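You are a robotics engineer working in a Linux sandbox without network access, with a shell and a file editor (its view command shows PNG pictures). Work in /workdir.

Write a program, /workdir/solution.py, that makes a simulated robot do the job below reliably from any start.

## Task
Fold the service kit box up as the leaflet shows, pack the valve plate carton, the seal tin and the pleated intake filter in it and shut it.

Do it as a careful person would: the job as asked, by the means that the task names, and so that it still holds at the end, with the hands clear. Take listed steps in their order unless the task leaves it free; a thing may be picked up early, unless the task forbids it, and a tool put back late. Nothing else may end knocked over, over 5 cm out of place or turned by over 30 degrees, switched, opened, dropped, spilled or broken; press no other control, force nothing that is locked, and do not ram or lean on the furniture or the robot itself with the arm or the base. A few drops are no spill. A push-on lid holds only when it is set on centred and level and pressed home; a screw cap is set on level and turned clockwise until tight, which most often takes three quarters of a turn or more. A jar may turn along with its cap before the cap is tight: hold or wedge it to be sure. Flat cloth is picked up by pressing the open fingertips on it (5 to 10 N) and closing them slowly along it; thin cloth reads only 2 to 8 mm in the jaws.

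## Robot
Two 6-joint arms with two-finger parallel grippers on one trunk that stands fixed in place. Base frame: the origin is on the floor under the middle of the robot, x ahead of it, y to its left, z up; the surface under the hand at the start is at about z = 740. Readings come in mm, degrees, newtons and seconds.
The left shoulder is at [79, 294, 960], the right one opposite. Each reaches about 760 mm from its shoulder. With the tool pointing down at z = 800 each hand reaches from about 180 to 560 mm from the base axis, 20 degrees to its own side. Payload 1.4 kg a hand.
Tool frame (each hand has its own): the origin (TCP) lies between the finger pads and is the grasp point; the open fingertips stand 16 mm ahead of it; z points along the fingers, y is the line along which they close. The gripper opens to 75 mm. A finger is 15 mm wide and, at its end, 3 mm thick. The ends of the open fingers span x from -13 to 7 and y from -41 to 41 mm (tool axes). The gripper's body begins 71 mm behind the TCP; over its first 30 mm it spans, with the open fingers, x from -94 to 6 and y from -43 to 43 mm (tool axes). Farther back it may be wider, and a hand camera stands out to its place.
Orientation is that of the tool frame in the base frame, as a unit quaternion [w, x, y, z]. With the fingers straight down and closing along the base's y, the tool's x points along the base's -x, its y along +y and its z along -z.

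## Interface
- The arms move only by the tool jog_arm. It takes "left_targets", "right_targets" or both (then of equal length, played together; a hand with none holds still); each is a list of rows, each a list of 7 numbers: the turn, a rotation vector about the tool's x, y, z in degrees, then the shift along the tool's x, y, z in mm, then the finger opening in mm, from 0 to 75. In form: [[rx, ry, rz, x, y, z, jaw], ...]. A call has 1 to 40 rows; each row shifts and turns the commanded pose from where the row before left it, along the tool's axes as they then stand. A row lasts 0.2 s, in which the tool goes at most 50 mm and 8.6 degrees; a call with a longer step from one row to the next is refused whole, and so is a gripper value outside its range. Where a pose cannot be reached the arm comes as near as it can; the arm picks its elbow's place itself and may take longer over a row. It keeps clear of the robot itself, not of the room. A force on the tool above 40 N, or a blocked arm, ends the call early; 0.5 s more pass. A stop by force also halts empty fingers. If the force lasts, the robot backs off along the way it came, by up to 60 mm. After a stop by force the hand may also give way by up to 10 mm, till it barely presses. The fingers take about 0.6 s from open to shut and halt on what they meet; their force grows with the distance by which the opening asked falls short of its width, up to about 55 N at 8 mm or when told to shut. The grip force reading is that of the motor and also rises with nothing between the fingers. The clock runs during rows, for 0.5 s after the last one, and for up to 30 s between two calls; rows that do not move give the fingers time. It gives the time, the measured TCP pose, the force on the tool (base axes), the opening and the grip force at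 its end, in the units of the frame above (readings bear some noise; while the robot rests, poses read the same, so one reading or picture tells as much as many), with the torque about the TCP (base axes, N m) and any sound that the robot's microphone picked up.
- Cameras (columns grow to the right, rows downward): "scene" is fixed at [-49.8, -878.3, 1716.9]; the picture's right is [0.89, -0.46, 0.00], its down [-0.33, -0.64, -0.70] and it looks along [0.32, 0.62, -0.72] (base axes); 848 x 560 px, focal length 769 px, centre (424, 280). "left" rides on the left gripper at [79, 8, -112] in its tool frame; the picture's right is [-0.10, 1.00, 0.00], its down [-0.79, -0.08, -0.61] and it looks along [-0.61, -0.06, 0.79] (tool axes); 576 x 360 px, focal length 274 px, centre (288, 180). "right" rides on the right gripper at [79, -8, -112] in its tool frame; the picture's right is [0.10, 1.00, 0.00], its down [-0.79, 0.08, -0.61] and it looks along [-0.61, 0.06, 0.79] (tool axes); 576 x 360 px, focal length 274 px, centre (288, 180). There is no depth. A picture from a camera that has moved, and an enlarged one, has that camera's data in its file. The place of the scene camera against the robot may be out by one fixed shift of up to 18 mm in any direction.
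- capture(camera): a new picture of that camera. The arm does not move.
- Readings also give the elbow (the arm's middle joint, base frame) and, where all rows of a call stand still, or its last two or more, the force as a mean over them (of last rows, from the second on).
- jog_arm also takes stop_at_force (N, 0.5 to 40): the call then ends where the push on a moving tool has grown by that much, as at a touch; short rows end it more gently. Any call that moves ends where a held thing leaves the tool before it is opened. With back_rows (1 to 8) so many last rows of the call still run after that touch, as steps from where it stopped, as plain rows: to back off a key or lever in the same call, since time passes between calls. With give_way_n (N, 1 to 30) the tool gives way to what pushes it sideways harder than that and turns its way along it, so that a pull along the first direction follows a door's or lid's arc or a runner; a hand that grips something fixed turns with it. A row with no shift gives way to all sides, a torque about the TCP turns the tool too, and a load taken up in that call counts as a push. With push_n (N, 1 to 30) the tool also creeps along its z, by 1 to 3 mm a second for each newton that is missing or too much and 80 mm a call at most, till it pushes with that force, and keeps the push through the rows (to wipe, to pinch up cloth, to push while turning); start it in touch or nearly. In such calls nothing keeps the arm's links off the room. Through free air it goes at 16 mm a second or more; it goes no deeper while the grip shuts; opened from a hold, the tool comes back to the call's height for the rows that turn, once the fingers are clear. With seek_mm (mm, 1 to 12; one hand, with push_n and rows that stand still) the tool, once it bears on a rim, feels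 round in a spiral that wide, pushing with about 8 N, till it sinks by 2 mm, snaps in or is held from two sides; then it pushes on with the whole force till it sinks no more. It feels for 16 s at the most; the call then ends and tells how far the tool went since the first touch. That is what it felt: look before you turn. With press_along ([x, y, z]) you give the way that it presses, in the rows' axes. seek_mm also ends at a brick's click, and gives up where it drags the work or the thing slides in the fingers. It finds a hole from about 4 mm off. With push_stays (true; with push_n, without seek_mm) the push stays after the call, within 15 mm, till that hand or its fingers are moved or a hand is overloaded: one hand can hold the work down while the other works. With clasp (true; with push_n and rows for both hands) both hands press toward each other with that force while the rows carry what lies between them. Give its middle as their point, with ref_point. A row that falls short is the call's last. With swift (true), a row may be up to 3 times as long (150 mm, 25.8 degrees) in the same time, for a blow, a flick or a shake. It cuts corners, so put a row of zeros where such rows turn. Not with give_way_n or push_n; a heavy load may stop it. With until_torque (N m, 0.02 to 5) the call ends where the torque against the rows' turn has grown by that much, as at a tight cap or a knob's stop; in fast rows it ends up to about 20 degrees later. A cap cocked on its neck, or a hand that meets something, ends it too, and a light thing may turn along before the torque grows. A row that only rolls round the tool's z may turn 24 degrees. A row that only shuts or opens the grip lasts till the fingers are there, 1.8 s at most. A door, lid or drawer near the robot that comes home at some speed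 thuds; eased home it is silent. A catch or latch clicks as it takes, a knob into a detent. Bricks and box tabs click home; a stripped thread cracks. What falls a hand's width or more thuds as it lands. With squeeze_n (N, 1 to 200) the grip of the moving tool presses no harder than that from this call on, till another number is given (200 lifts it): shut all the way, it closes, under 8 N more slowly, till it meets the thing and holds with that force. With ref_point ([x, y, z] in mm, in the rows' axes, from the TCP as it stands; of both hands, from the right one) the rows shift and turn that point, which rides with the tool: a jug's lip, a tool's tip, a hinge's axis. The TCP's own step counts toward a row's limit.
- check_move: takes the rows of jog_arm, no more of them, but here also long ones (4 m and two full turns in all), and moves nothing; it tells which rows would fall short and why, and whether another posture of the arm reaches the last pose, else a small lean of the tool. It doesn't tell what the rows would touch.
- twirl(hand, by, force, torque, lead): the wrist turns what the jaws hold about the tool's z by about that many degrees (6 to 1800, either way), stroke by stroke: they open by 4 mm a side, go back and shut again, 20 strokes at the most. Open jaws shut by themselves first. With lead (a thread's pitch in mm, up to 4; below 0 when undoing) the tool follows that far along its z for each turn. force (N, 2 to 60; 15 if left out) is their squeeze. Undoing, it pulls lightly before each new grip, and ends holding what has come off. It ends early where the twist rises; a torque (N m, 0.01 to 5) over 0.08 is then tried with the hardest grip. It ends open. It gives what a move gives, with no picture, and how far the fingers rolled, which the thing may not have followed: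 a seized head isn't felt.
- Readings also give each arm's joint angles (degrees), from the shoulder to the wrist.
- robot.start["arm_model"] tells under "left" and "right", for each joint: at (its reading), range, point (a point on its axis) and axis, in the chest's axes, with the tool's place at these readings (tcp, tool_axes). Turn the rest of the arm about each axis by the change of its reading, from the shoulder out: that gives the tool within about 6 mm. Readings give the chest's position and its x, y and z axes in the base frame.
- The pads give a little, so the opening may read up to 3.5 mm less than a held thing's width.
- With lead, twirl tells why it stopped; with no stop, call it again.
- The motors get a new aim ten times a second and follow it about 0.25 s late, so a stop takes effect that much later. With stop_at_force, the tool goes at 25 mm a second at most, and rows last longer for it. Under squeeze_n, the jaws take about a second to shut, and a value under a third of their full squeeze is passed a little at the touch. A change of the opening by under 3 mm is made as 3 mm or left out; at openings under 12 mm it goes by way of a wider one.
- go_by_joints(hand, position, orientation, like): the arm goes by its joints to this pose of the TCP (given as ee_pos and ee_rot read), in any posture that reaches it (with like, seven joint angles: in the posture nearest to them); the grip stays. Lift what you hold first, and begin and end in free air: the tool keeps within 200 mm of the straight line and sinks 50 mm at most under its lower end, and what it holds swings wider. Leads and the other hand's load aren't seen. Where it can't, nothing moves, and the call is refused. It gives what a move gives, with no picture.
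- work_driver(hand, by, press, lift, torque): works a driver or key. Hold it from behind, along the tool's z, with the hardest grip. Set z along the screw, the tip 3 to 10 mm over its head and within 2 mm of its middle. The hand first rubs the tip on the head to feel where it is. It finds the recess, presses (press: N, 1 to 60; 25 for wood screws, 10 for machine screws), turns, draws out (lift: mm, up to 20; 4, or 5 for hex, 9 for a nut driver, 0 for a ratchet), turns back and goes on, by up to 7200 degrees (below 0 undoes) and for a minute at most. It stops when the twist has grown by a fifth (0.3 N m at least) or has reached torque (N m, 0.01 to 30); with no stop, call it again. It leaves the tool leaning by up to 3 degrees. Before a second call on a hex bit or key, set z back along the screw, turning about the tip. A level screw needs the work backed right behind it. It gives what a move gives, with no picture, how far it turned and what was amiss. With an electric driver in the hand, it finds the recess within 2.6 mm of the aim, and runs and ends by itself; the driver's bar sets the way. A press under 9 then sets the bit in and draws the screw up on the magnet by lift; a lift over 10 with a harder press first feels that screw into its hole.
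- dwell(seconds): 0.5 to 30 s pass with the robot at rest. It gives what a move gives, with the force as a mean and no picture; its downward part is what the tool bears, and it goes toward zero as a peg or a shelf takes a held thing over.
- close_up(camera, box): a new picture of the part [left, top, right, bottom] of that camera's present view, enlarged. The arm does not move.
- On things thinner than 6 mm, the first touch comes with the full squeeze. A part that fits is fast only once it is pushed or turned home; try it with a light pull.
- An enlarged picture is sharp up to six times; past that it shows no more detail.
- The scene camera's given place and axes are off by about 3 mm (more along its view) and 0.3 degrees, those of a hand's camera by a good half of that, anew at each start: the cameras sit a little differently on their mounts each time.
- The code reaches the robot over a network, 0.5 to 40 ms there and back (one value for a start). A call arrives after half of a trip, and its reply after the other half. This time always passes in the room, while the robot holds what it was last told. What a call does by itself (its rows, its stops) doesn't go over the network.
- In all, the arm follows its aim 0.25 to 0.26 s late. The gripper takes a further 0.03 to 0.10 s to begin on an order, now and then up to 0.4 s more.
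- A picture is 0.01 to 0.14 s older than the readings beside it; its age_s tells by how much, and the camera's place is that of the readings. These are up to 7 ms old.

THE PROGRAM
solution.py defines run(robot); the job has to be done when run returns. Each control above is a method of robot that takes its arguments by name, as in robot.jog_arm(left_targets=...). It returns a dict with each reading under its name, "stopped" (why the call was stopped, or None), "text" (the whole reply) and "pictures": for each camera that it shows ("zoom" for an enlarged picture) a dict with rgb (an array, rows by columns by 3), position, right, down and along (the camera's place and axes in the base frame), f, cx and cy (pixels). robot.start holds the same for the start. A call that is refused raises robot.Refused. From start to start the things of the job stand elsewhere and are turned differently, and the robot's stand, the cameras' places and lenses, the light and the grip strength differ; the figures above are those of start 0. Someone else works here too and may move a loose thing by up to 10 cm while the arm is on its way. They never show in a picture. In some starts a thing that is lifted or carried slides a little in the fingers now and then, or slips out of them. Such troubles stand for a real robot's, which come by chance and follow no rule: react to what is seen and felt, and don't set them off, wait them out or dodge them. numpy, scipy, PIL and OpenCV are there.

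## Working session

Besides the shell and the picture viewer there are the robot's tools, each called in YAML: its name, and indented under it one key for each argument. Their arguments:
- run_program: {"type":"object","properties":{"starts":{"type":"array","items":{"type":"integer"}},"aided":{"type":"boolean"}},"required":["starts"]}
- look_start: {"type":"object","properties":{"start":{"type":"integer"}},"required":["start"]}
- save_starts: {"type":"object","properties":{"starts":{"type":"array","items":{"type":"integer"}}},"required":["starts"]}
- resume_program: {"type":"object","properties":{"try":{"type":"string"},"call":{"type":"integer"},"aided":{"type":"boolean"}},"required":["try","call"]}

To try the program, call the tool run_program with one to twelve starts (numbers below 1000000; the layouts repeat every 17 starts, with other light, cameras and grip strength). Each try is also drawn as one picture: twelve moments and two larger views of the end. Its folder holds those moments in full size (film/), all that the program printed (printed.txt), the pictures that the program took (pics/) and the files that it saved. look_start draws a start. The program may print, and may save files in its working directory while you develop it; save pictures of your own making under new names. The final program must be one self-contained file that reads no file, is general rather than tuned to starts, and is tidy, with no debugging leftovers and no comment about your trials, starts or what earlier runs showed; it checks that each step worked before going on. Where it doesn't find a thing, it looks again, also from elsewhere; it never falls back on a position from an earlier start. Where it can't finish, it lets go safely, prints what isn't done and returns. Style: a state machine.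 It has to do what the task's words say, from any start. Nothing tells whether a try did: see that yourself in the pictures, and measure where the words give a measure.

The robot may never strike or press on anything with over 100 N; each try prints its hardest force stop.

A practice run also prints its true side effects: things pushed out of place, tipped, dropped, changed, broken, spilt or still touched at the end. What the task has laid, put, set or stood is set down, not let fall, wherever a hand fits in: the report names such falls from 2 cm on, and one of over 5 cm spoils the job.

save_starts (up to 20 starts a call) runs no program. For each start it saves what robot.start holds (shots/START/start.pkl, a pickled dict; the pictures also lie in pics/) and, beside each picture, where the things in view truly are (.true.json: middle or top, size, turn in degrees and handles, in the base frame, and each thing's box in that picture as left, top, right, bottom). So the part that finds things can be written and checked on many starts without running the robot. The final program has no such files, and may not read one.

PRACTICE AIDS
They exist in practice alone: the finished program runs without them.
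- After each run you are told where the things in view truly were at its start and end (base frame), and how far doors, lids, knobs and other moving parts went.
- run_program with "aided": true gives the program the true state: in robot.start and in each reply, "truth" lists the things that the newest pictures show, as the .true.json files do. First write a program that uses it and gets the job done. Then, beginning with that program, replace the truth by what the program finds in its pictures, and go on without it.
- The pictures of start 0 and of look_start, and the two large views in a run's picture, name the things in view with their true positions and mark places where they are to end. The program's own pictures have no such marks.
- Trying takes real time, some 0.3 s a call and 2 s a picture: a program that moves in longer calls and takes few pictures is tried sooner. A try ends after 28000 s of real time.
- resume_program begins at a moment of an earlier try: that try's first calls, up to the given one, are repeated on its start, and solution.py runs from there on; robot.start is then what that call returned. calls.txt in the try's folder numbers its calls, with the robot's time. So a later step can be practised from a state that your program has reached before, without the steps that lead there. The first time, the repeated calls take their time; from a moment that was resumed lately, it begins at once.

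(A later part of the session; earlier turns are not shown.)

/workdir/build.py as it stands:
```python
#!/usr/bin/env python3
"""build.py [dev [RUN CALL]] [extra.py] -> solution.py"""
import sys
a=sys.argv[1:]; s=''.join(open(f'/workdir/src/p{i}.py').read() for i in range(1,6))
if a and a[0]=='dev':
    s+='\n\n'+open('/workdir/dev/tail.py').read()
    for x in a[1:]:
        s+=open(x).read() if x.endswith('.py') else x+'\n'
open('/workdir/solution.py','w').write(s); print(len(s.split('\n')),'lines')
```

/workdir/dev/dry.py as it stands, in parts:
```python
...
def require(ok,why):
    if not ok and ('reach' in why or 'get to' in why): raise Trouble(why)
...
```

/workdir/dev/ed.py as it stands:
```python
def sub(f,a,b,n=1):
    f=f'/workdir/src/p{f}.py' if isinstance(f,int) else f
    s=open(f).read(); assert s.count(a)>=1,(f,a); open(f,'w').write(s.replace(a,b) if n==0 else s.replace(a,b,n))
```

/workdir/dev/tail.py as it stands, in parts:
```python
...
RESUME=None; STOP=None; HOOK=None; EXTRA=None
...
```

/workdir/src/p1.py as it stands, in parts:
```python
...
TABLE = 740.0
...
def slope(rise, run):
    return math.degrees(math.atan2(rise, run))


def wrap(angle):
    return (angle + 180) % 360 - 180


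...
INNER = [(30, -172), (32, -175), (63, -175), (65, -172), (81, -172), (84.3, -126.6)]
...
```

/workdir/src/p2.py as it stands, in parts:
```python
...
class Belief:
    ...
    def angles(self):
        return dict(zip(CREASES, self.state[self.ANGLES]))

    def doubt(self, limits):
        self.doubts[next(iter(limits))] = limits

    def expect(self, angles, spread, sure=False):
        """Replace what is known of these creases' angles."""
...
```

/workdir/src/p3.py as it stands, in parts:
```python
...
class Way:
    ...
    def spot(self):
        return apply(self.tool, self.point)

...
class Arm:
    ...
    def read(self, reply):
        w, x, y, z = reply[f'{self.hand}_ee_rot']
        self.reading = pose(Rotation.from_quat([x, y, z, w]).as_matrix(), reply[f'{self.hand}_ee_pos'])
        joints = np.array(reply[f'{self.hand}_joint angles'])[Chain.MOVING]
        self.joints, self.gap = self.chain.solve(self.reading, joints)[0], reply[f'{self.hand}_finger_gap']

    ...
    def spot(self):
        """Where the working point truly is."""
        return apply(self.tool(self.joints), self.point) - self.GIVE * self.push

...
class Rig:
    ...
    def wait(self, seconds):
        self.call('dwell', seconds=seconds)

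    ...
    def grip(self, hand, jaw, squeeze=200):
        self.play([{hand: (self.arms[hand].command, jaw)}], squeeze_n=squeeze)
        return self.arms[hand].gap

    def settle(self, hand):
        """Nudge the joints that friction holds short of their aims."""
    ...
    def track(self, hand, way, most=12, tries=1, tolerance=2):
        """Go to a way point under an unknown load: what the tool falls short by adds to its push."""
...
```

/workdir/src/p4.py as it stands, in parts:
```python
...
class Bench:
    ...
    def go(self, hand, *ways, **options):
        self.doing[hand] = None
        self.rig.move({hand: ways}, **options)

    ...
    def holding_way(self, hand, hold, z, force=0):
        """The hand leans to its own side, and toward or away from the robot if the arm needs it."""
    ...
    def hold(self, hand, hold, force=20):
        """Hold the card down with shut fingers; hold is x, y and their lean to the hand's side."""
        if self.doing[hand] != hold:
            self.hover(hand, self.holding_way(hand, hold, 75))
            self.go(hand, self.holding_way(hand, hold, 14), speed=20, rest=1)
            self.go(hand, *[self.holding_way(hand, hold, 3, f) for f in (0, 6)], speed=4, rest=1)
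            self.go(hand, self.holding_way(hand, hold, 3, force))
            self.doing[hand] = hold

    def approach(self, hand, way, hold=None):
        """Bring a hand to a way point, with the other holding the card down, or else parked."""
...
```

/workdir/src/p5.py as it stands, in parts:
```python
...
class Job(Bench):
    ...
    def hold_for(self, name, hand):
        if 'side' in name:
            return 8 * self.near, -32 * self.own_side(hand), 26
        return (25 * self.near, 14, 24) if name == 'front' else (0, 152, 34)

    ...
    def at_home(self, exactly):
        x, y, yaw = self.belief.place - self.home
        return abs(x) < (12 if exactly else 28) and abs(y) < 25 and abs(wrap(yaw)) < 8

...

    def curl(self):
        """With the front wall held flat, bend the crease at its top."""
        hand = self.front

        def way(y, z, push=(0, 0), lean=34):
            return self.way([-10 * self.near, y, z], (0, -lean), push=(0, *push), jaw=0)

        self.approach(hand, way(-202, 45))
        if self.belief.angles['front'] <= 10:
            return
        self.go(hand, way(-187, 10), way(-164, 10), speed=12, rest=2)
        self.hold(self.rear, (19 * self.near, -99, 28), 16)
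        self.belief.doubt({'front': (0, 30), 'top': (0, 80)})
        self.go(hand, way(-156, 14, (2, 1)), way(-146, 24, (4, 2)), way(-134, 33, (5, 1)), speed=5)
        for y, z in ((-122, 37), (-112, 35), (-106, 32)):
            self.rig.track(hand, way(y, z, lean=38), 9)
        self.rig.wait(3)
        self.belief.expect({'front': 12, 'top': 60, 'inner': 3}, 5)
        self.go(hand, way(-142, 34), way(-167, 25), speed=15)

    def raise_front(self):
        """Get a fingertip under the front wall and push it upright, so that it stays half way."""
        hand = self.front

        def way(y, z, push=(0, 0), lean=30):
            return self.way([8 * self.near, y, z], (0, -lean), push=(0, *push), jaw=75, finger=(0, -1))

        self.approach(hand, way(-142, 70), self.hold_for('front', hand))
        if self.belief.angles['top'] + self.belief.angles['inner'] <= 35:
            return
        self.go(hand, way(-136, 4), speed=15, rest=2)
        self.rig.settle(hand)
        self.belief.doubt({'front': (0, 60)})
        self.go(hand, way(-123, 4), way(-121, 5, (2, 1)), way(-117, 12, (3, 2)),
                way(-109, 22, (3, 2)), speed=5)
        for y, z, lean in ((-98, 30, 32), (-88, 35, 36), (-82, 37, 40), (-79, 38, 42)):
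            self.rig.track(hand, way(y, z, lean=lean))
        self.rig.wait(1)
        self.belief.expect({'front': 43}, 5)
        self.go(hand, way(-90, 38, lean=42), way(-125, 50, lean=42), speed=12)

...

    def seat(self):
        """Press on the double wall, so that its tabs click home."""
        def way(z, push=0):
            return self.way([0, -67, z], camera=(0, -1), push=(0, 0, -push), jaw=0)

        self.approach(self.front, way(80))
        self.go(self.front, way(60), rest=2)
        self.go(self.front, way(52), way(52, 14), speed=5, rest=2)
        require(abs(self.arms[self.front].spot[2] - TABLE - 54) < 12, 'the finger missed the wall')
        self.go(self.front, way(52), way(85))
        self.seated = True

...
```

```bash
cd /workdir
python - <<'E'
exec(open('dev/ed.py').read())
sub(4,'''            self.go(hand, self.holding_way(hand, hold, 14), speed=20, rest=1)
''','''            self.go(hand, self.holding_way(hand, hold, 24), speed=20, rest=2)
            self.rig.settle(hand)
''')
s=open('src/p5.py').read()
a=s.index("    def curl(self):"); b=s.index("    def seat(self):")
new='''    def curl(self):
        """With the strip on top of the front wall held flat, bend the inner wall up."""
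        hand = self.front

        def way(y, z, push=(0, 0), lean=34):
            return self.way([-10 * self.near, y, z], (0, -lean), push=(0, *push), jaw=0)

        self.approach(hand, way(-202, 45))
        if self.belief.angles['front'] <= 10:
            return
        self.go(hand, way(-187, 10), way(-164, 10), speed=12, rest=2)
        self.hold(self.rear, (19 * self.near, -128, 32), 18)
        self.belief.doubt({'front': (0, 30), 'inner': (0, 80)})
        self.go(hand, way(-160, 13, (2, 2)), way(-151, 21, (4, 3)), way(-141, 28, (6, 1)), speed=5)
        for y, z in ((-129, 31), (-119, 29), (-113, 26)):
            self.rig.track(hand, way(y, z, lean=38), 11)
        self.rig.wait(3)
        self.belief.expect({'front': 12, 'top': 4, 'inner': 58}, 4)
        self.go(hand, way(-147, 31), way(-172, 25), speed=15)

    def raise_front(self):
        """Get a fingertip under the front wall and push it upright, so that it stays half way."""
        hand = self.front

        def way(y, z, push=(0, 0), lean=30):
            return self.way([8 * self.near, y, z], (0, -lean), push=(0, *push), jaw=75, finger=(0, -1))

        self.approach(hand, way(-146, 70), self.hold_for('front', hand))
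        if self.belief.angles['top'] + self.belief.angles['inner'] <= 35:
            return
        self.go(hand, way(-141, 4), speed=15, rest=2)
        self.rig.settle(hand)
        self.belief.doubt({'front': (0, 60)})
        self.go(hand, way(-128, 4), way(-125, 5, (2, 1)), way(-121, 13, (3, 2)),
                way(-112, 24, (3, 2)), speed=5)
        for y, z, lean in ((-100, 32, 32), (-89, 36, 36), (-82, 37, 40), (-79, 38, 42)):
            self.rig.track(hand, way(y, z, lean=lean))
        self.rig.wait(1)
        self.belief.expect({'front': 43}, 5)
        self.go(hand, way(-90, 38, lean=42), way(-130, 50, lean=42), speed=12)

    def roll(self):
        """One fingertip turns the inner wall down over the ears, the other backs the front wall."""
        hand, arm = self.front, self.arms[self.front]

        def way(tip, other, push=(0, 0)):
            run, rise = np.subtract(tip, other)
            return self.way([8 * self.near, *tip], (0, -slope(rise, run)), push=(0, *push),
                            jaw=math.hypot(run, rise), finger=(0, 1))

        def middle(y, z, jaw, push=0):
            return self.way([8 * self.near, y, z], (0, -3), push=(0, 0, -push), jaw=jaw)

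        self.approach(hand, way((-105, 112), (-165, 67)), self.hold_for('front', hand))
        if self.belief.angles['front'] <= 30:
            return
        self.go(hand, way((-122, 100), (-161, 61)), way((-116, 70), (-155, 31)), speed=15, rest=2)
        self.rig.settle(hand)
        self.belief.doubt({'front': (30, 90), 'top': (0, 60), 'inner': (30, 90)})
        self.go(hand, way((-100, 70), (-139, 31), (1, 0)), way((-72, 72), (-111, 33), (2, -0.5)), speed=6)
        self.go(hand, way((-54, 67), (-89, 37), (1.5, -3)), speed=6)
        self.go(hand, way((-49, 57), (-84, 39), (0.5, -6)), speed=5)
        for push in range(7, 20, 3):
            self.go(hand, way((-48, 44), (-81, 34), (0, -push)), speed=5, rest=1, squeeze_n=20)
            if arm.spot[2] < TABLE + 46:
                break
        self.go(hand, way((-49, 32), (-78, 28), (0, -8)), speed=5)
        self.go(hand, middle(-62, 23, 27, 7), middle(-61, 7, 27, 8), speed=4, rest=1)
        require(arm.spot[2] < TABLE + 18, 'the inner wall does not go down')
        self.go(hand, middle(-63, 7, 27))
        self.rig.grip(hand, 0, 30)
        self.rig.grip(hand, 0)
        self.go(hand, middle(-69, 8, 0), rest=2)
        require(5 < arm.gap < 12, 'the tabs are not in their slots')
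        self.rig.grip(hand, 36)
        self.go(hand, middle(-69, 90, 36))
        walls = 'front', 'top', 'inner', 'side+', 'side-', 'front ear+', 'front ear-'
        self.belief.expect(dict.fromkeys(walls, 90), 2, sure=True)
        self.seated = False

'''
open('src/p5.py','w').write(s[:a]+new+s[b:])
E
python build.py dev && python dev/dry.py 6,11; grep -h "== .* curl" runs/077_start{5,6,7,11,13}/log.txt;  python build.py dev "RESUME='077'" "STOP=lambda j,name: name.startswith('pry') or Dev.states>5" "Job.recover=lambda s: (out('TROUBLE',Dev.n,sys.exc_info()[1]), setattr(Dev,'states',9))"
```

```text
1754 lines
== 6 end: calls 439 clock 655.3000000000096 states 28
   ['move_aside filter', 'pry side- right', 'drag side- right', 'pry side+ right']
   fold wing+ right: r plate 8 ; shut: r J4 1
== 11 end: calls 455 clock 692.300000000016 states 29
   ['move_aside tin', 'move_aside filter', 'pry side+ right', 'drag side+ right', 'pry side- left']
   fold wing- left: l plate 8 ; shut: l J4 1
== 173 t=310 curl
== 186 t=316 curl
== 194 t=331 curl
== 293 t=481 curl
== 317 t=509 curl
== 341 t=537 curl
== 371 t=578 curl
== 214 t=368 curl
== 233 t=397 curl
== 541 t=844 curl
1757 lines
```

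resume_program:
  try: "077_start5"
  call: 173
  aided: true

```text
start 5: the program ran to its end; ended at 411 s after 53 calls; force stops 1, the hardest at 40 N; side effects: none; picture: runs/079_start5/film.png
truly, at the start (base frame, mm): service kit box middle [403.0, 43.0, 741.0], turned 177.0 degrees; valve plate carton middle [317.0, -491.0, 749.0], turned -99.0 degrees; service kit box inside top [403.0, 41.0, 743.0], turned 177.0 degrees; seal tin middle [386.0, 296.0, 750.0], turned 155.0 degrees; pleated intake filter middle [474.0, 399.0, 751.0], turned 150.0 degrees; service kit box right back ear middle [288.0, -46.0, 741.0], turned to 0.0 degrees (shut 90.0, open 0.0); service kit box right lid wing middle [293.0, -140.0, 741.0], turned to 0.0 degrees (shut 90.0, open 0.0); service kit box back wall middle [398.0, -53.0, 741.0], turned to -0.0 degrees (shut 90.0, open 0.0); service kit box lid middle [393.0, -143.0, 741.0], turned to -0.0 degrees (shut 90.0, open 0.0); service kit box right front ear middle [298.0, 147.0, 741.0], turned to -0.0 degrees (shut 90.0, open 0.0); service kit box inner wall middle [411.0, 193.0, 741.0], turned to 0.0 degrees (shut 90.0, open 0.0); service kit box wall top middle [410.0, 166.0, 741.0], turned to -0.0 degrees (shut 90.0, open 0.0); service kit box right side middle [293.0, 49.0, 741.0], turned to 0.0 degrees (shut 90.0, open 0.0); service kit box front wall middle [408.0, 139.0, 741.0], turned to -0.0 degrees (shut 90.0, open 0.0); service kit box lid flap middle [388.0, -229.0, 741.0], turned to 0.0 degrees (shut 90.0, open 0.0); service kit box left lid wing middle [493.0, -151.0, 741.0], turned to 0.0 degrees (shut 90.0, open 0.0)
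truly, at the end (base frame, mm): service kit box middle [381.0, -6.0, 742.0], turned -180.0 degrees; valve plate carton middle [317.0, -491.0, 749.0], turned -99.0 degrees; service kit box inside top [381.0, -8.0, 743.0], turned -180.0 degrees; seal tin middle [386.0, 296.0, 750.0], turned 155.0 degrees; pleated intake filter middle [474.0, 399.0, 751.0], turned 150.0 degrees; service kit box lid flap middle [382.0, -278.0, 742.0], turned to 0.0 degrees (shut 90.0, open 0.0); service kit box lid middle [381.0, -192.0, 741.0], turned to 0.2 degrees (shut 90.0, open 0.0); service kit box right lid wing middle [281.0, -196.0, 742.0], turned to 0.2 degrees (shut 90.0, open 0.0); service kit box left lid wing middle [482.0, -195.0, 742.0], turned to 0.3 degrees (shut 90.0, open 0.0); service kit box back wall middle [381.0, -102.0, 742.0], turned to -0.2 degrees (shut 90.0, open 0.0); service kit box inner wall middle [380.0, 135.0, 767.0], turned to 43.6 degrees (shut 90.0, open 0.0); service kit box right back ear middle [315.0, -75.0, 771.0], turned to 89.4 degrees (shut 90.0, open 0.0); service kit box left back ear middle [449.0, -75.0, 772.0], turned to 89.3 degrees (shut 90.0, open 0.0); service kit box wall top middle [381.0, 117.0, 748.0], turned to 0.7 degrees (shut 90.0, open 0.0); service kit box right front ear middle [317.0, 67.0, 772.0], turned to 79.0 degrees (shut 90.0, open 0.0); service kit box front wall middle [381.0, 89.0, 745.0], turned to 7.2 degrees (shut 90.0, open 0.0)
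truly, parts that move: service kit box right back ear turns from 90 (shut) to 0 (open) degrees: 0 at the start, -1.3 to 154.6 on the way, 89.4 at the end; service kit box right lid wing turns from 90 (shut) to 0 (open) degrees: 0 at the start, 0 to 0.3 on the way, 0.2 at the end; service kit box back wall turns from 90 (shut) to 0 (open) degrees: -0 at the start, -1.3 to 0.8 on the way, -0.2 at the end; service kit box lid turns from 90 (shut) to 0 (open) degrees: -0 at the start, -0.2 to 1 on the way, 0.2 at the end; service kit box right front ear turns from 90 (shut) to 0 (open) degrees: -0 at the start, -1.3 to 137.5 on the way, 79 at the end; service kit box inner wall turns from 90 (shut) to 0 (open) degrees: 0 at the start, 0 to 83 on the way, 43.6 at the end; service kit box wall top turns from 90 (shut) to 0 (open) degrees: -0 at the start, -3.5 to 8.4 on the way, 0.7 at the end; service kit box right side turns from 90 (shut) to 0 (open) degrees: 0 at the start, 0 to 134.9 on the way, 76.6 at the end
curl failed: stopped in row 2 (right hand): the force on the tool passed its limit at 40 N (the readings are from after the stop); the commanded pose is now the measured one
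end: calls 226 clock 411.3 states 10
```

```bash
cd /workdir; cat runs/079*/log.txt | cut -c1-150
```

```text
RESUME /workdir/runs/077_start5/snaps.pkl 173 0.42
== 173 t=310 curl
 174 curl:1466 l[-6,-204,42] e[4,-2,-3] g0 | front=18 side+=77 side-=73 fe+=79 fe-=78 be+=90 be-=90 box=353,-11,742,181 carton=317,-491,749,0 tin=386,
  look 175 l 163/0 box5,-14,-3
 176 curl:1469 l[-11,-164,11] e[-1,0,1] g0 |
 177 hold:988 r[20,-129,73] e[1,-1,-2] g0 |
  look 178 r 54/0 box4,-13,-3
 179 hold:989 r[19,-127,24] e[0,1,-0] g0 |
 180 hold:991 r[20,-130,7] e[1,-2,4] f[0,-1,-6] g0 | front=4 top=7 inner=9 fe-=90 box=353,-11,746,181
 181 hold:992 r[23,-130,3] e[4,-2,0] f[0,-4,-18] g0 | top=4
 182 curl:1472 l[-11,-163,18] e[-1,-22,-10] f[0,6,1] g0 | inner=23
 183 curl:1474 l[-10,-162,18] e[0,-33,-13] f[0,11,0] g0 |
 184 curl:1474 l[-10,-162,17] e[0,-43,-12] f[0,11,-2] g0 |
 185 curl:1474 l[-10,-159,2] e[0,-46,-24] f[0,10,-3] g0 | front=2 top=-1 inner=9 side-=76 fe-=88 box=356,-19,743,182
 186 curl:1475 wait |
 187 curl:1477 l[-8,-173,21] e[2,-1,-4] g0 | top=-4 inner=3
== 187 t=334 drag side- right
 188 park:951 l[84,-401,170] e[4,1,-0] g75 |
 189 drag:1387 r[-92,36,75] e[-1,1,-0] g50 | front=8 top=-2 side-=73 fe-=79
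  look 190 r 100/1 box3,-7,-3 front=1(8) inner=18(3)
 191 drag:1388 r[-91,35,27] e[-1,0,0] g50 |
 192 drag:1389 grip r[-89,36,27] e[2,1,-0] g2 | side-=84
 193 drag:1391 r[-92,34,27] e[-2,-1,-0] g2 | box=385,-13,742,183
 194 drag:1393 grip r[-92,35,26] e[-1,0,-1] g50 | side-=74
 195 drag:1394 r[-91,35,80] e[-1,0,-0] g50 |
  look 196 r 138/0 box4,-13,-3 front=1(8) inner=18(3)
== 196 t=352 rock
 197 park:951 r[99,354,172] e[-1,1,2] g75 | inner=6
 198 rock:1441 l[47,-71,74] e[0,1,0] g40 |
  look 199 l 191/0 box4,-15,-3 inner=13(6)
 200 rock:1442 l[46,-71,34] e[-1,1,0] g40 |
 201 rock:1443 grip l[46,-71,33] e[-1,1,-1] g2 | fe+=90 box=385,-10,741,182
 202 rock:1444 l[38,-69,21] e[-2,0,-3] f[0,0,-8] g2 | side+=92 fe+=93
 203 rock:1449 l[38,-73,21] e[-2,0,-3] f[0,0,-8] g2 | front=10 box=384,-9,754,182
 204 rock:1449 l[38,-77,21] e[-2,0,-2] f[0,0,-8] g2 | front=20 box=384,-6,766,182
 205 rock:1449 l[38,-81,19] e[-2,1,-2] f[0,0,-8] g2 | front=30 box=384,-1,777,182
 206 rock:1449 l[38,-84,18] e[-2,0,-2] f[0,0,-8] g2 | front=38 fe+=91 box=384,5,785,182
 207 rock:1450 wait |
 208 rock:1452 l[45,-72,30] e[0,0,-1] g2 | front=18 side+=82 box=382,-10,742,181
 209 rock:1455 grip l[45,-72,30] e[0,-1,-1] g40 | side+=77 fe+=79
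 210 rock:1456 l[41,-72,80] e[0,0,-1] g40 |
  look 211 l 171/1 box4,-14,-2 front=19(18)
== 211 t=381 curl
 212 curl:1466 l[-10,-203,42] e[0,-1,-3] g0 |
  look 213 l 137/0 box5,-15,-2
 214 curl:1469 l[-11,-162,11] e[-1,2,1] g0 |
 215 hold:988 r[19,-126,71] e[0,2,-4] g0 |
  look 216 r 52/0 box4,-14,-2
 217 hold:989 r[18,-127,23] e[-1,1,-1] g0 |
 220 hold:991 r[19,-132,12] e[0,-4,9] f[0,-1,-6] g0 | front=8 top=3 inner=12 fe-=76
 221 hold:992 r[20,-132,3] e[1,-4,0] f[0,-4,-18] g0 | front=6 top=5 inner=17 side-=76 box=381,-8,748,180
 222 curl:1472 l[-12,-152,23] e[-2,-11,-5] f[0,6,1] g0 | front=2 inner=43 box=381,-8,744,180
  TEXT 223 stopped in row 2 (right hand): the force on the tool passed its limit at 40 N 
 223 curl:1474 l[-9,-129,32] e[0,0,0] g0 | inner=82 side-=79 fe-=92
TROUBLE 223 stopped in row 2 (right hand): the force on the tool passed its limit at 40 N (the readings are from after the stop); the commanded pose i
== 223 t=401 curl
 224 withdraw:1148 l[-9,-133,29] e[0,-4,-3] g12 | top=8
 225 park:951 l[102,-401,174] e[-3,1,4] g75 | top=1 inner=44
 226 park:951 r[54,353,159] e[-34,-5,-11] g75 lag[4,-7,4,3,13,6] | front=7
END 226 411.3 {'front': 7, 'top': 1, 'inner': 44, 'back': 0, 'lid': 0, 'flap': 0, 'side+': 77, 'side-': 78, 'fe+': 79, 'fe-': 91, 'be+': 89, 'be-': 89
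```

```bash
cd /workdir && python - <<'E'
exec(open('dev/ed.py').read())
sub(5,"(19 * self.near, -128, 32), 18)","(19 * self.near, -121, 22), 14)")
sub(5,"way(-160, 13, (2, 2)), way(-151, 21, (4, 3)), way(-141, 28, (6, 1)), speed=5)","way(-160, 13, (2, 3)), way(-152, 20, (4, 4)), way(-142, 26, (6, 2)), speed=5)")
sub(5,"def way(y, z, push=(0, 0), lean=34):\n            return self.way([-10 * self.near, y, z], (0, -lean), push=(0, *push), jaw=0)","def way(y, z, push=(0, 0)):\n            return self.way([-10 * self.near, y, z], (0, -38), push=(0, *push), jaw=0)")
sub(5,"way(y, z, lean=38), 11)","way(y, z), 11)")
E
python build.py dev "RESUME='077'" "STOP=lambda j,name: name.startswith('pry') or Dev.states>5 or name in('rock',) or name.startswith('drag')" "Job.recover=lambda s: (out('TROUBLE',Dev.n,sys.exc_info()[1]), setattr(Dev,'states',9))"
```

```text
1757 lines
```

resume_program:
  try: "077_start5"
  call: 173
  aided: true

```text
start 5: the program ran to its end; ended at 348 s after 21 calls; force stops 0; side effects: none; picture: runs/080_start5/film.png
truly, at the start (base frame, mm): service kit box middle [403.0, 43.0, 741.0], turned 177.0 degrees; valve plate carton middle [317.0, -491.0, 749.0], turned -99.0 degrees; service kit box inside top [403.0, 41.0, 743.0], turned 177.0 degrees; seal tin middle [386.0, 296.0, 750.0], turned 155.0 degrees; pleated intake filter middle [474.0, 399.0, 751.0], turned 150.0 degrees; service kit box right back ear middle [288.0, -46.0, 741.0], turned to 0.0 degrees (shut 90.0, open 0.0); service kit box right lid wing middle [293.0, -140.0, 741.0], turned to 0.0 degrees (shut 90.0, open 0.0); service kit box back wall middle [398.0, -53.0, 741.0], turned to -0.0 degrees (shut 90.0, open 0.0); service kit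 box lid middle [393.0, -143.0, 741.0], turned to -0.0 degrees (shut 90.0, open 0.0); service kit box right front ear middle [298.0, 147.0, 741.0], turned to -0.0 degrees (shut 90.0, open 0.0); service kit box inner wall middle [411.0, 193.0, 741.0], turned to 0.0 degrees (shut 90.0, open 0.0); service kit box wall top middle [410.0, 166.0, 741.0], turned to -0.0 degrees (shut 90.0, open 0.0); service kit box right side middle [293.0, 49.0, 741.0], turned to 0.0 degrees (shut 90.0, open 0.0); service kit box front wall middle [408.0, 139.0, 741.0], turned to -0.0 degrees (shut 90.0, open 0.0); service kit box lid flap middle [388.0, -229.0, 741.0], turned to 0.0 degrees (shut 90.0, open 0.0); service kit box left lid wing middle [493.0, -151.0, 741.0], turned to 0.0 degrees (shut 90.0, open 0.0)
truly, at the end (base frame, mm): service kit box middle [353.0, -14.0, 742.0], turned -180.0 degrees; valve plate carton middle [317.0, -491.0, 749.0], turned -99.0 degrees; service kit box inside top [353.0, -16.0, 743.0], turned -180.0 degrees; seal tin middle [386.0, 296.0, 750.0], turned 155.0 degrees; pleated intake filter middle [474.0, 399.0, 751.0], turned 150.0 degrees; service kit box lid flap middle [355.0, -286.0, 742.0], turned to 0.0 degrees (shut 90.0, open 0.0); service kit box right lid wing middle [255.0, -204.0, 742.0], turned to 0.2 degrees (shut 90.0, open 0.0); service kit box lid middle [355.0, -200.0, 742.0], turned to 0.1 degrees (shut 90.0, open 0.0); service kit box left lid wing middle [455.0, -203.0, 742.0], turned to 0.2 degrees (shut 90.0, open 0.0); service kit box inner wall middle [352.0, 127.0, 766.0], turned to 42.7 degrees (shut 90.0, open 0.0); service kit box back wall middle [354.0, -110.0, 742.0], turned to -0.1 degrees (shut 90.0, open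 0.0); service kit box right back ear middle [288.0, -83.0, 771.0], turned to 89.6 degrees (shut 90.0, open 0.0); service kit box wall top middle [352.0, 109.0, 748.0], turned to 0.6 degrees (shut 90.0, open 0.0); service kit box left back ear middle [421.0, -82.0, 772.0], turned to 89.5 degrees (shut 90.0, open 0.0); service kit box front wall middle [352.0, 81.0, 744.0], turned to 6.7 degrees (shut 90.0, open 0.0); service kit box right front ear middle [288.0, 59.0, 772.0], turned to 79.0 degrees (shut 90.0, open 0.0)
truly, parts that move: service kit box right back ear turns from 90 (shut) to 0 (open) degrees: 0 at the start, 0 to 89.6 on the way, 89.6 at the end; service kit box right lid wing turns from 90 (shut) to 0 (open) degrees: 0 at the start, 0 to 0.2 on the way, 0.2 at the end; service kit box back wall turns from 90 (shut) to 0 (open) degrees: -0 at the start, -1 to -0 on the way, -0.1 at the end; service kit box lid turns from 90 (shut) to 0 (open) degrees: -0 at the start, -0.1 to 0.1 on the way, 0.1 at the end; service kit box right front ear turns from 90 (shut) to 0 (open) degrees: -0 at the start, -0 to 79.3 on the way, 79 at the end; service kit box inner wall turns from 90 (shut) to 0 (open) degrees: 0 at the start, 0 to 93 on the way, 42.7 at the end; service kit box wall top turns from 90 (shut) to 0 (open) degrees: -0 at the start, -0 to 10.1 on the way, 0.6 at the end; service kit box right side turns from 90 (shut) to 0 (open) degrees: 0 at the start, 0 to 76.7 on the way, 76.6 at the end
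end: calls 194 clock 347.6 states 2
```

```bash
cd /workdir; cat runs/080*/log.txt | cut -c1-150
```

```text
RESUME /workdir/runs/077_start5/snaps.pkl 173 0.42
== 173 t=310 curl
 174 curl:1466 l[-7,-203,42] e[3,-1,-3] g0 | front=18 side+=77 side-=73 fe+=79 fe-=78 be+=90 be-=90 box=353,-11,742,181 carton=317,-491,749,0 tin=386,
  look 175 l 156/0 box6,-13,-3
 176 curl:1469 l[-11,-163,11] e[-1,1,1] g0 |
 177 hold:988 r[20,-122,74] e[1,-1,-1] g0 |
  look 178 r 61/0 box4,-13,-3
 179 hold:989 r[19,-120,25] e[0,1,1] g0 |
 180 hold:991 r[19,-123,5] e[0,-2,2] f[0,-1,-6] g0 | front=6 top=8 inner=10 box=353,-10,749,181
 181 hold:992 r[20,-123,3] e[1,-2,0] f[0,-2,-14] g0 |
 182 curl:1472 l[-10,-139,31] e[0,3,5] f[0,6,2] g0 | inner=60
  TEXT 183 left hand out of reach, : row 3 (row 3: the arm would meet the other arm; short by 5.0 mm and 0.0 degrees)
 184 curl:1474 r[19,-120,4] e[0,1,1] f[0,-2,-14] g0 | front=2 inner=75 side-=76 fe-=84 box=353,-11,743,181
 185 curl:1474 l[-18,-114,49] e[-8,15,18] f[0,7,0] g0 | inner=93 fe-=90
  TEXT 186 left hand out of reach, : row 1 (row 1: the arm would meet the other arm; short by 9.0 mm and 1.0 degrees)
 187 curl:1474 r[20,-118,3] e[1,3,0] f[0,-2,-14] g0 | top=0 inner=43 fe-=102
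 188 curl:1474 l[-19,-103,50] e[-9,16,21] f[0,7,-3] g0 | fe-=110
 189 curl:1474 l[-19,-103,43] e[-9,10,17] f[0,7,-8] g0 | fe-=113 box=353,-14,742,180
 190 curl:1475 wait |
 191 curl:1477 l[-16,-141,36] e[-6,31,11] g0 lag[-3,0,2,3,5,-2] | fe-=108
== 191 t=338 drag side- right
 192 withdraw:1148 l[-15,-141,36] e[-5,31,11] g12 lag[-3,0,2,2,5,-1] |
 193 park:951 l[65,-390,156] e[-16,12,-14] g75 lag[0,-3,0,4,7,2] |
 194 park:951 r[54,358,171] e[-1,0,1] g75 | front=7
END 194 347.6 {'front': 7, 'top': 1, 'inner': 43, 'back': 0, 'lid': 0, 'flap': 0, 'side+': 77, 'side-': 74, 'fe+': 79, 'fe-': 106, 'be+': 90, 'be-': 9
```

```bash
cd /workdir && python - <<'E'
exec(open('dev/ed.py').read())
sub(5,"(0, -38), push=(0, *push), jaw=0)","(0, -48), push=(0, *push), jaw=0)")
sub(5,"way(-152, 20, (4, 4)), way(-142, 26, (6, 2)), speed=5)","way(-152, 19, (4, 3)), way(-143, 24, (5.5, 1)), speed=5)\n        self.go(hand, way(-131, 28, (6, -1.5)), speed=5)")
sub(5,"((-129, 31), (-119, 29), (-113, 26))","((-121, 27), (-116, 25))")
sub(5,"way(y, z), 11)","way(y, z), 10)")
sub(5,"way(-125, 5, (2, 1)), way(-121, 13, (3, 2))","way(-125, 4, (2, 1.5)), way(-121, 12, (3, 3))")
sub(5,"return abs(x) < (12 if exactly else 28) and abs(y) < 25 and abs(wrap(yaw)) < 8","return abs(x) < (12 if exactly else 40) and abs(y) < (25 if exactly else 35) and abs(wrap(yaw)) < 8")
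E
python build.py dev && python dev/dry.py 5,11; python build.py dev "RESUME='077'" "STOP=lambda j,name: name.startswith('pry') or Dev.states>5 or name in('rock',) or name.startswith('drag')" "Job.recover=lambda s: (out('TROUBLE',Dev.n,sys.exc_info()[1]), setattr(Dev,'states',9))"
```

```text
1755 lines
== 5 end: calls 434 clock 649.6000000000083 states 28
   ['pry side+ left', 'drag side+ left', 'pry side- right', 'drag side- right']
   turn_ear front 1: l J6 1 ; fold wing+ right: r plate 8 ; shut: r J4 1
== 11 end: calls 455 clock 692.500000000016 states 29
   ['move_aside tin', 'move_aside filter', 'pry side+ right', 'drag side+ right', 'pry side- left']
   fold wing- left: l plate 8 ; shut: l J4 1
1758 lines
```

resume_program:
  try: "077_start5"
  call: 173
  aided: true

```text
start 5: the program ran to its end; ended at 381 s after 41 calls; force stops 0; side effects: none; picture: runs/081_start5/film.png
truly, at the start (base frame, mm): service kit box middle [403.0, 43.0, 741.0], turned 177.0 degrees; valve plate carton middle [317.0, -491.0, 749.0], turned -99.0 degrees; service kit box inside top [403.0, 41.0, 743.0], turned 177.0 degrees; seal tin middle [386.0, 296.0, 750.0], turned 155.0 degrees; pleated intake filter middle [474.0, 399.0, 751.0], turned 150.0 degrees; service kit box right back ear middle [288.0, -46.0, 741.0], turned to 0.0 degrees (shut 90.0, open 0.0); service kit box right lid wing middle [293.0, -140.0, 741.0], turned to 0.0 degrees (shut 90.0, open 0.0); service kit box back wall middle [398.0, -53.0, 741.0], turned to -0.0 degrees (shut 90.0, open 0.0); service kit box lid middle [393.0, -143.0, 741.0], turned to -0.0 degrees (shut 90.0, open 0.0); service kit box right front ear middle [298.0, 147.0, 741.0], turned to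 -0.0 degrees (shut 90.0, open 0.0); service kit box inner wall middle [411.0, 193.0, 741.0], turned to 0.0 degrees (shut 90.0, open 0.0); service kit box wall top middle [410.0, 166.0, 741.0], turned to -0.0 degrees (shut 90.0, open 0.0); service kit box right side middle [293.0, 49.0, 741.0], turned to 0.0 degrees (shut 90.0, open 0.0); service kit box front wall middle [408.0, 139.0, 741.0], turned to -0.0 degrees (shut 90.0, open 0.0); service kit box lid flap middle [388.0, -229.0, 741.0], turned to 0.0 degrees (shut 90.0, open 0.0); service kit box left lid wing middle [493.0, -151.0, 741.0], turned to 0.0 degrees (shut 90.0, open 0.0)
truly, at the end (base frame, mm): service kit box middle [353.0, -11.0, 741.0], turned -179.0 degrees; valve plate carton middle [317.0, -491.0, 749.0], turned -99.0 degrees; service kit box inside top [353.0, -13.0, 743.0], turned -179.0 degrees; seal tin middle [386.0, 296.0, 750.0], turned 155.0 degrees; pleated intake filter middle [474.0, 399.0, 751.0], turned 150.0 degrees; service kit box lid flap middle [356.0, -283.0, 742.0], turned to 0.0 degrees (shut 90.0, open 0.0); service kit box right lid wing middle [255.0, -201.0, 742.0], turned to 0.2 degrees (shut 90.0, open 0.0); service kit box lid middle [355.0, -197.0, 742.0], turned to -0.0 degrees (shut 90.0, open 0.0); service kit box left lid wing middle [455.0, -199.0, 742.0], turned to 0.2 degrees (shut 90.0, open 0.0); service kit box inner wall middle [352.0, 137.0, 758.0], turned to 19.1 degrees (shut 90.0, open 0.0); service kit box back wall middle [354.0, -107.0, 742.0], turned to 0.0 degrees (shut 90.0, open 0.0); service kit box right back ear middle [288.0, -80.0, 771.0], turned to 89.6 degrees (shut 90.0, open 0.0); service kit box wall top middle [352.0, 112.0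, 748.0], turned to -1.6 degrees (shut 90.0, open 0.0); service kit box left back ear middle [421.0, -79.0, 772.0], turned to 89.5 degrees (shut 90.0, open 0.0); service kit box right front ear middle [288.0, 62.0, 772.0], turned to 79.0 degrees (shut 90.0, open 0.0); service kit box front wall middle [352.0, 85.0, 744.0], turned to 7.0 degrees (shut 90.0, open 0.0)
truly, parts that move: service kit box right back ear turns from 90 (shut) to 0 (open) degrees: 0 at the start, 0 to 89.6 on the way, 89.6 at the end; service kit box right lid wing turns from 90 (shut) to 0 (open) degrees: 0 at the start, 0 to 0.2 on the way, 0.2 at the end; service kit box back wall turns from 90 (shut) to 0 (open) degrees: -0 at the start, -1 to 0.1 on the way, 0 at the end; service kit box lid turns from 90 (shut) to 0 (open) degrees: -0 at the start, -0.1 to 0.1 on the way, -0 at the end; service kit box right front ear turns from 90 (shut) to 0 (open) degrees: -0 at the start, -0 to 79.3 on the way, 79 at the end; service kit box inner wall turns from 90 (shut) to 0 (open) degrees: 0 at the start, 0 to 86.7 on the way, 19.1 at the end; service kit box wall top turns from 90 (shut) to 0 (open) degrees: -0 at the start, -4.9 to 9.1 on the way, -1.6 at the end; service kit box right side turns from 90 (shut) to 0 (open) degrees: 0 at the start, 0 to 76.7 on the way, 76.6 at the end
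roll failed: the box is not to be seen
end: calls 214 clock 380.7 states 10
```

```bash
cd /workdir; cat runs/081*/log.txt | cut -c1-150
```

```text
RESUME /workdir/runs/077_start5/snaps.pkl 173 0.42
== 173 t=310 curl
 174 curl:1466 l[-7,-203,43] e[3,-1,-2] g0 | front=18 side+=77 side-=73 fe+=79 fe-=78 be+=90 be-=90 box=353,-11,742,181 carton=317,-491,749,0 tin=386,
  look 175 l 140/0 box6,-14,-3
 176 curl:1469 l[-10,-165,10] e[0,-1,-0] g0 |
 177 hold:988 r[20,-123,76] e[1,-2,1] g0 |
  look 178 r 66/0 box4,-13,-3
 179 hold:989 r[19,-121,24] e[0,0,0] g0 |
 180 hold:991 r[18,-124,5] e[-1,-3,2] f[0,-1,-6] g0 | front=6 top=9 inner=10 box=353,-10,749,181
 181 hold:992 r[20,-124,3] e[1,-3,0] f[0,-2,-14] g0 |
 182 curl:1472 l[-11,-143,25] e[-1,0,1] f[0,5,1] g0 | front=4 top=5 inner=49
 183 curl:1473 l[-10,-137,18] e[0,-6,-10] f[0,6,-1] g0 | inner=53 box=353,-11,746,181
 184 curl:1475 l[-9,-132,15] e[1,-11,-12] f[0,8,-1] g0 | inner=59
 185 curl:1475 l[-9,-126,15] e[1,-10,-10] f[0,10,-0] g0 | top=8 inner=78
 186 curl:1476 wait | front=2 inner=87
 187 curl:1478 l[-12,-171,25] e[-2,1,-0] g0 | top=0 inner=46
== 187 t=335 raise_front
 188 park:951 r[54,358,172] e[-2,0,2] g75 | front=9 box=353,-11,742,181
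 189 raise_front:1487 l[10,-144,73] e[2,2,2] g75 |
 190 hold:988 r[25,15,73] e[0,1,-2] g0 |
  look 191 r 116/0 box4,-14,-3 front=9(9) inner=51(46)
 192 hold:989 r[25,14,23] e[0,0,-1] g0 |
 193 hold:991 r[25,13,4] e[0,-1,1] f[0,-1,-6] g0 |
 194 hold:992 r[27,13,1] e[2,-1,-2] f[0,-3,-20] g0 |
 195 raise_front:1487 l[8,-145,71] e[0,1,1] g75 |
  look 196 l 125/0 box4,-14,-3
 197 raise_front:1490 l[9,-142,9] e[1,-1,5] g75 | front=0 top=-5 inner=16
 201 raise_front:1493 l[1,-99,31] e[-7,13,7] f[0,3,2] g75 | front=7 top=-2 inner=19
 202 raise_front:1496 l[5,-90,37] e[-3,10,5] f[0,2,2] g75 |
 203 raise_front:1496 l[11,-85,38] e[3,4,2] f[0,0,2] g75 |
 204 raise_front:1496 l[7,-79,42] e[-1,3,5] f[0,0,2] g75 |
 205 raise_front:1496 l[10,-79,39] e[2,0,1] f[0,0,1] g75 |
 206 raise_front:1497 wait |
 207 raise_front:1499 l[5,-128,50] e[-3,2,-0] g75 |
== 207 t=367 roll
 208 roll:1513 l[12,-105,107] e[4,0,-5] g75 |
  look 209 l FAILED 52/96 box4,-14,-3 front=43(7) inner=47(19)
 210 roll:1513 l[8,-105,203] e[0,0,1] g75 |
  look 211 l FAILED 47/81 box4,-14,-3 front=43(7) inner=47(19)
TROUBLE 211 the box is not to be seen
== 211 t=372 roll
 212 withdraw:1148 l[8,-105,203] e[0,0,1] g75 |
 213 park:951 l[79,-402,173] e[-1,0,3] g75 |
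 214 park:951 r[51,357,173] e[-4,0,3] g75 |
END 214 380.7 {'front': 7, 'top': -2, 'inner': 19, 'back': 0, 'lid': 0, 'flap': 0, 'side+': 77, 'side-': 73, 'fe+': 79, 'fe-': 79, 'be+': 90, 'be-': 9
```

```bash
cd /workdir && python - <<'E'
exec(open('dev/ed.py').read())
sub(5,"way(-152, 19, (4, 3)), way(-143, 24, (5.5, 1)), speed=5)\n        self.go(hand, way(-131, 28, (6, -1.5)), speed=5)","way(-152, 19, (4, 3.5)), way(-143, 25, (5, 2.5)),\n                way(-132, 29, (5.5, 1)), speed=5)")
sub(5,"((-121, 27), (-116, 25))","((-122, 29), (-116, 28), (-115, 28))")
sub(5,"def way(y, z, push=(0, 0), lean=30):\n            return self.way([8 * self.near, y, z], (0, -lean), push=(0, *push), jaw=75","def way(y, z, push=(0, 0), lean=36):\n            return self.way([8 * self.near, y, z], (0, -lean), push=(0, *push), jaw=75")
sub(5,"way(-146, 70), self.hold_for","way(-172, 70), self.hold_for")
sub(5,"self.go(hand, way(-141, 4), speed=15, rest=2)","self.go(hand, way(-172, 22), way(-141, 4), speed=15, rest=2)")
sub(5,"((-100, 32, 32), (-89, 36, 36), (-82, 37, 40), (-79, 38, 42))","((-100, 32, 36), (-89, 36, 38), (-82, 37, 40), (-79, 38, 42))")
E
python build.py dev "RESUME='077'" "STOP=lambda j,name: name.startswith('pry') or Dev.states>5 or name in('rock',) or name.startswith('drag')" "Job.recover=lambda s: (out('TROUBLE',Dev.n,sys.exc_info()[1]), setattr(Dev,'states',9))"
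```

```text
1758 lines
```

resume_program:
  try: "077_start5"
  call: 173
  aided: true

```text
start 5: the program ran to its end; ended at 395 s after 49 calls; force stops 0; side effects: none; picture: runs/082_start5/film.png
truly, at the start (base frame, mm): service kit box middle [403.0, 43.0, 741.0], turned 177.0 degrees; valve plate carton middle [317.0, -491.0, 749.0], turned -99.0 degrees; service kit box inside top [403.0, 41.0, 743.0], turned 177.0 degrees; seal tin middle [386.0, 296.0, 750.0], turned 155.0 degrees; pleated intake filter middle [474.0, 399.0, 751.0], turned 150.0 degrees; service kit box right back ear middle [288.0, -46.0, 741.0], turned to 0.0 degrees (shut 90.0, open 0.0); service kit box right lid wing middle [293.0, -140.0, 741.0], turned to 0.0 degrees (shut 90.0, open 0.0); service kit box back wall middle [398.0, -53.0, 741.0], turned to -0.0 degrees (shut 90.0, open 0.0); service kit box lid middle [393.0, -143.0, 741.0], turned to -0.0 degrees (shut 90.0, open 0.0); service kit box right front ear middle [298.0, 147.0, 741.0], turned to -0.0 degrees (shut 90.0, open 0.0); service kit box inner wall middle [411.0, 193.0, 741.0], turned to 0.0 degrees (shut 90.0, open 0.0); service kit box wall top middle [410.0, 166.0, 741.0], turned to -0.0 degrees (shut 90.0, open 0.0); service kit box right side middle [293.0, 49.0, 741.0], turned to 0.0 degrees (shut 90.0, open 0.0); service kit box front wall middle [408.0, 139.0, 741.0], turned to -0.0 degrees (shut 90.0, open 0.0); service kit box lid flap middle [388.0, -229.0, 741.0], turned to 0.0 degrees (shut 90.0, open 0.0); service kit box left lid wing middle [493.0, -151.0, 741.0], turned to 0.0 degrees (shut 90.0, open 0.0)
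truly, at the end (base frame, mm): service kit box middle [353.0, -11.0, 741.0], turned -179.0 degrees; valve plate carton middle [317.0, -491.0, 749.0], turned -99.0 degrees; service kit box inside top [353.0, -13.0, 743.0], turned -179.0 degrees; seal tin middle [386.0, 296.0, 750.0], turned 155.0 degrees; pleated intake filter middle [474.0, 399.0, 751.0], turned 150.0 degrees; service kit box lid flap middle [356.0, -283.0, 741.0], turned to 0.0 degrees (shut 90.0, open 0.0); service kit box right lid wing middle [255.0, -201.0, 742.0], turned to 0.2 degrees (shut 90.0, open 0.0); service kit box lid middle [355.0, -197.0, 742.0], turned to -0.1 degrees (shut 90.0, open 0.0); service kit box left lid wing middle [455.0, -199.0, 742.0], turned to 0.2 degrees (shut 90.0, open 0.0); service kit box back wall middle [354.0, -107.0, 742.0], turned to 0.1 degrees (shut 90.0, open 0.0); service kit box right back ear middle [288.0, -80.0, 771.0], turned to 89.5 degrees (shut 90.0, open 0.0); service kit box inner wall middle [352.0, 87.0, 809.0], turned to 49.8 degrees (shut 90.0, open 0.0); service kit box wall top middle [352.0, 91.0, 783.0], turned to 1.2 degrees (shut 90.0, open 0.0); service kit box left back ear middle [421.0, -79.0, 772.0], turned to 89.4 degrees (shut 90.0, open 0.0); service kit box right front ear middle [288.0, 62.0, 772.0], turned to 79.2 degrees (shut 90.0, open 0.0); service kit box front wall middle [352.0, 75.0, 761.0], turned to 54.0 degrees (shut 90.0, open 0.0)
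truly, parts that move: service kit box right back ear turns from 90 (shut) to 0 (open) degrees: 0 at the start, 0 to 89.6 on the way, 89.5 at the end; service kit box right lid wing turns from 90 (shut) to 0 (open) degrees: 0 at the start, 0 to 0.2 on the way, 0.2 at the end; service kit box back wall turns from 90 (shut) to 0 (open) degrees: -0 at the start, -0.9 to 0.2 on the way, 0.1 at the end; service kit box lid turns from 90 (shut) to 0 (open) degrees: -0 at the start, -0.1 to 0.3 on the way, -0.1 at the end; service kit box right front ear turns from 90 (shut) to 0 (open) degrees: -0 at the start, -0 to 111.1 on the way, 79.2 at the end; service kit box inner wall turns from 90 (shut) to 0 (open) degrees: 0 at the start, 0 to 87.9 on the way, 49.8 at the end; service kit box wall top turns from 90 (shut) to 0 (open) degrees: -0 at the start, -0 to 14.1 on the way, 1.2 at the end; service kit box right side turns from 90 (shut) to 0 (open) degrees: 0 at the start, 0 to 78.9 on the way, 76.6 at the end
roll failed: the inner wall does not go down
end: calls 222 clock 394.6 states 10
```

```bash
cd /workdir; cat runs/082*/log.txt | cut -c1-150 | tail -n +9
```

```text
 180 hold:991 r[18,-124,5] e[-1,-3,2] f[0,-1,-6] g0 | front=6 top=9 inner=10 box=353,-10,750,181
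 181 hold:992 r[20,-124,3] e[1,-3,0] f[0,-2,-14] g0 |
 182 curl:1472 l[-11,-130,31] e[-1,2,2] f[0,6,1] g0 | front=4 inner=74 box=353,-11,746,181
 183 curl:1475 l[-11,-123,31] e[-1,-1,2] f[0,6,0] g0 | inner=86 fe-=81
 184 curl:1475 l[-10,-122,28] e[0,-6,0] f[0,9,-1] g0 |
 185 curl:1475 l[-11,-122,26] e[-1,-7,-2] f[-1,10,-3] g0 |
 186 curl:1476 wait |
 187 curl:1478 l[-12,-172,25] e[-2,0,0] g0 | top=0 inner=49
== 187 t=335 raise_front
 188 park:951 r[53,358,172] e[-2,0,2] g75 | front=10 box=353,-11,742,181
 189 raise_front:1487 l[10,-169,73] e[2,3,3] g75 |
 190 hold:988 r[23,15,74] e[-2,1,-1] g0 |
  look 191 r 121/0 box4,-13,-3 front=10(10) inner=49(49)
 192 hold:989 r[24,14,23] e[-1,0,-1] g0 |
 193 hold:991 r[25,14,3] e[0,0,0] f[0,-1,-6] g0 |
 194 hold:992 r[27,14,1] e[2,0,-2] f[0,-3,-20] g0 |
 195 raise_front:1487 l[9,-170,71] e[1,1,1] g75 |
  look 196 l 131/0 box4,-14,-3
 197 raise_front:1490 l[9,-141,5] e[1,0,1] g75 |
 199 raise_front:1493 l[5,-110,25] e[-3,2,1] f[0,3,2] g75 | front=33
 200 raise_front:1496 l[7,-99,34] e[-1,1,2] f[0,3,2] g75 | front=49
 201 raise_front:1496 l[8,-92,36] e[0,-3,-0] f[0,3,2] g75 | front=56
 202 raise_front:1496 l[8,-81,41] e[0,1,4] f[0,4,1] g75 | front=74 side+=74 fe+=84 fe-=84
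 203 raise_front:1496 l[8,-74,43] e[0,5,5] f[0,5,-0] g75 | front=85 fe+=88 fe-=88
 204 raise_front:1497 wait | front=88 fe-=90
 205 raise_front:1499 l[6,-128,50] e[-2,2,0] g75 | front=44 fe+=79 fe-=79
== 205 t=366 roll
 206 roll:1513 l[9,-105,109] e[1,0,-3] g75 |
  look 207 l 219/0 box4,-13,-3 front=43(44) top=7(0)
 208 roll:1516 l[8,-117,69] e[0,-1,-1] g55 |
 210 roll:1519 l[10,-69,73] e[2,3,1] f[0,2,-0] g55 | front=74 top=2 inner=55 side-=70 fe+=84 fe-=83
 211 roll:1520 l[10,-53,66] e[2,1,-1] f[0,1,-3] g45 | front=84 top=5 inner=67 fe+=90 fe-=93
 212 roll:1521 l[10,-44,62] e[2,5,5] f[0,0,-6] g39 | front=94 side-=73 fe+=104 fe-=108
 213 roll:1523 l[10,-44,60] e[2,4,16] f[0,0,-7] g36 | top=8
 214 roll:1523 l[10,-44,59] e[2,4,15] f[0,0,-10] g36 | fe+=107 fe-=111
 215 roll:1523 l[10,-44,58] e[2,4,14] f[0,0,-13] g36 | inner=69 side-=75
 216 roll:1523 l[10,-44,58] e[2,4,14] f[0,0,-16] g36 |
 217 roll:1523 l[10,-44,57] e[2,4,13] f[0,0,-19] g36 | top=10 inner=72 side+=77 fe+=109 fe-=112
 218 roll:1526 l[10,-43,57] e[2,6,25] f[0,0,-8] g31 | side-=77
 219 roll:1527 l[12,-57,51] e[4,4,44] f[0,0,-8] g28 | top=13 inner=74
TROUBLE 219 the inner wall does not go down
== 219 t=385 roll
 220 withdraw:1148 l[11,-61,54] e[3,0,47] g39 lag[1,6,2,-8,4,1] | side+=79 side-=79 fe+=111 fe-=114
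 221 park:951 l[77,-404,173] e[-2,-2,3] g74 | front=54 top=1 inner=50 side+=77 side-=73 fe+=79 fe-=79
 222 park:951 r[55,359,171] e[-1,1,1] g75 |
END 222 394.6 {'front': 54, 'top': 1, 'inner': 50, 'back': 0, 'lid': 0, 'flap': 0, 'side+': 77, 'side-': 73, 'fe+': 79, 'fe-': 79, 'be+': 90, 'be-': 8
```

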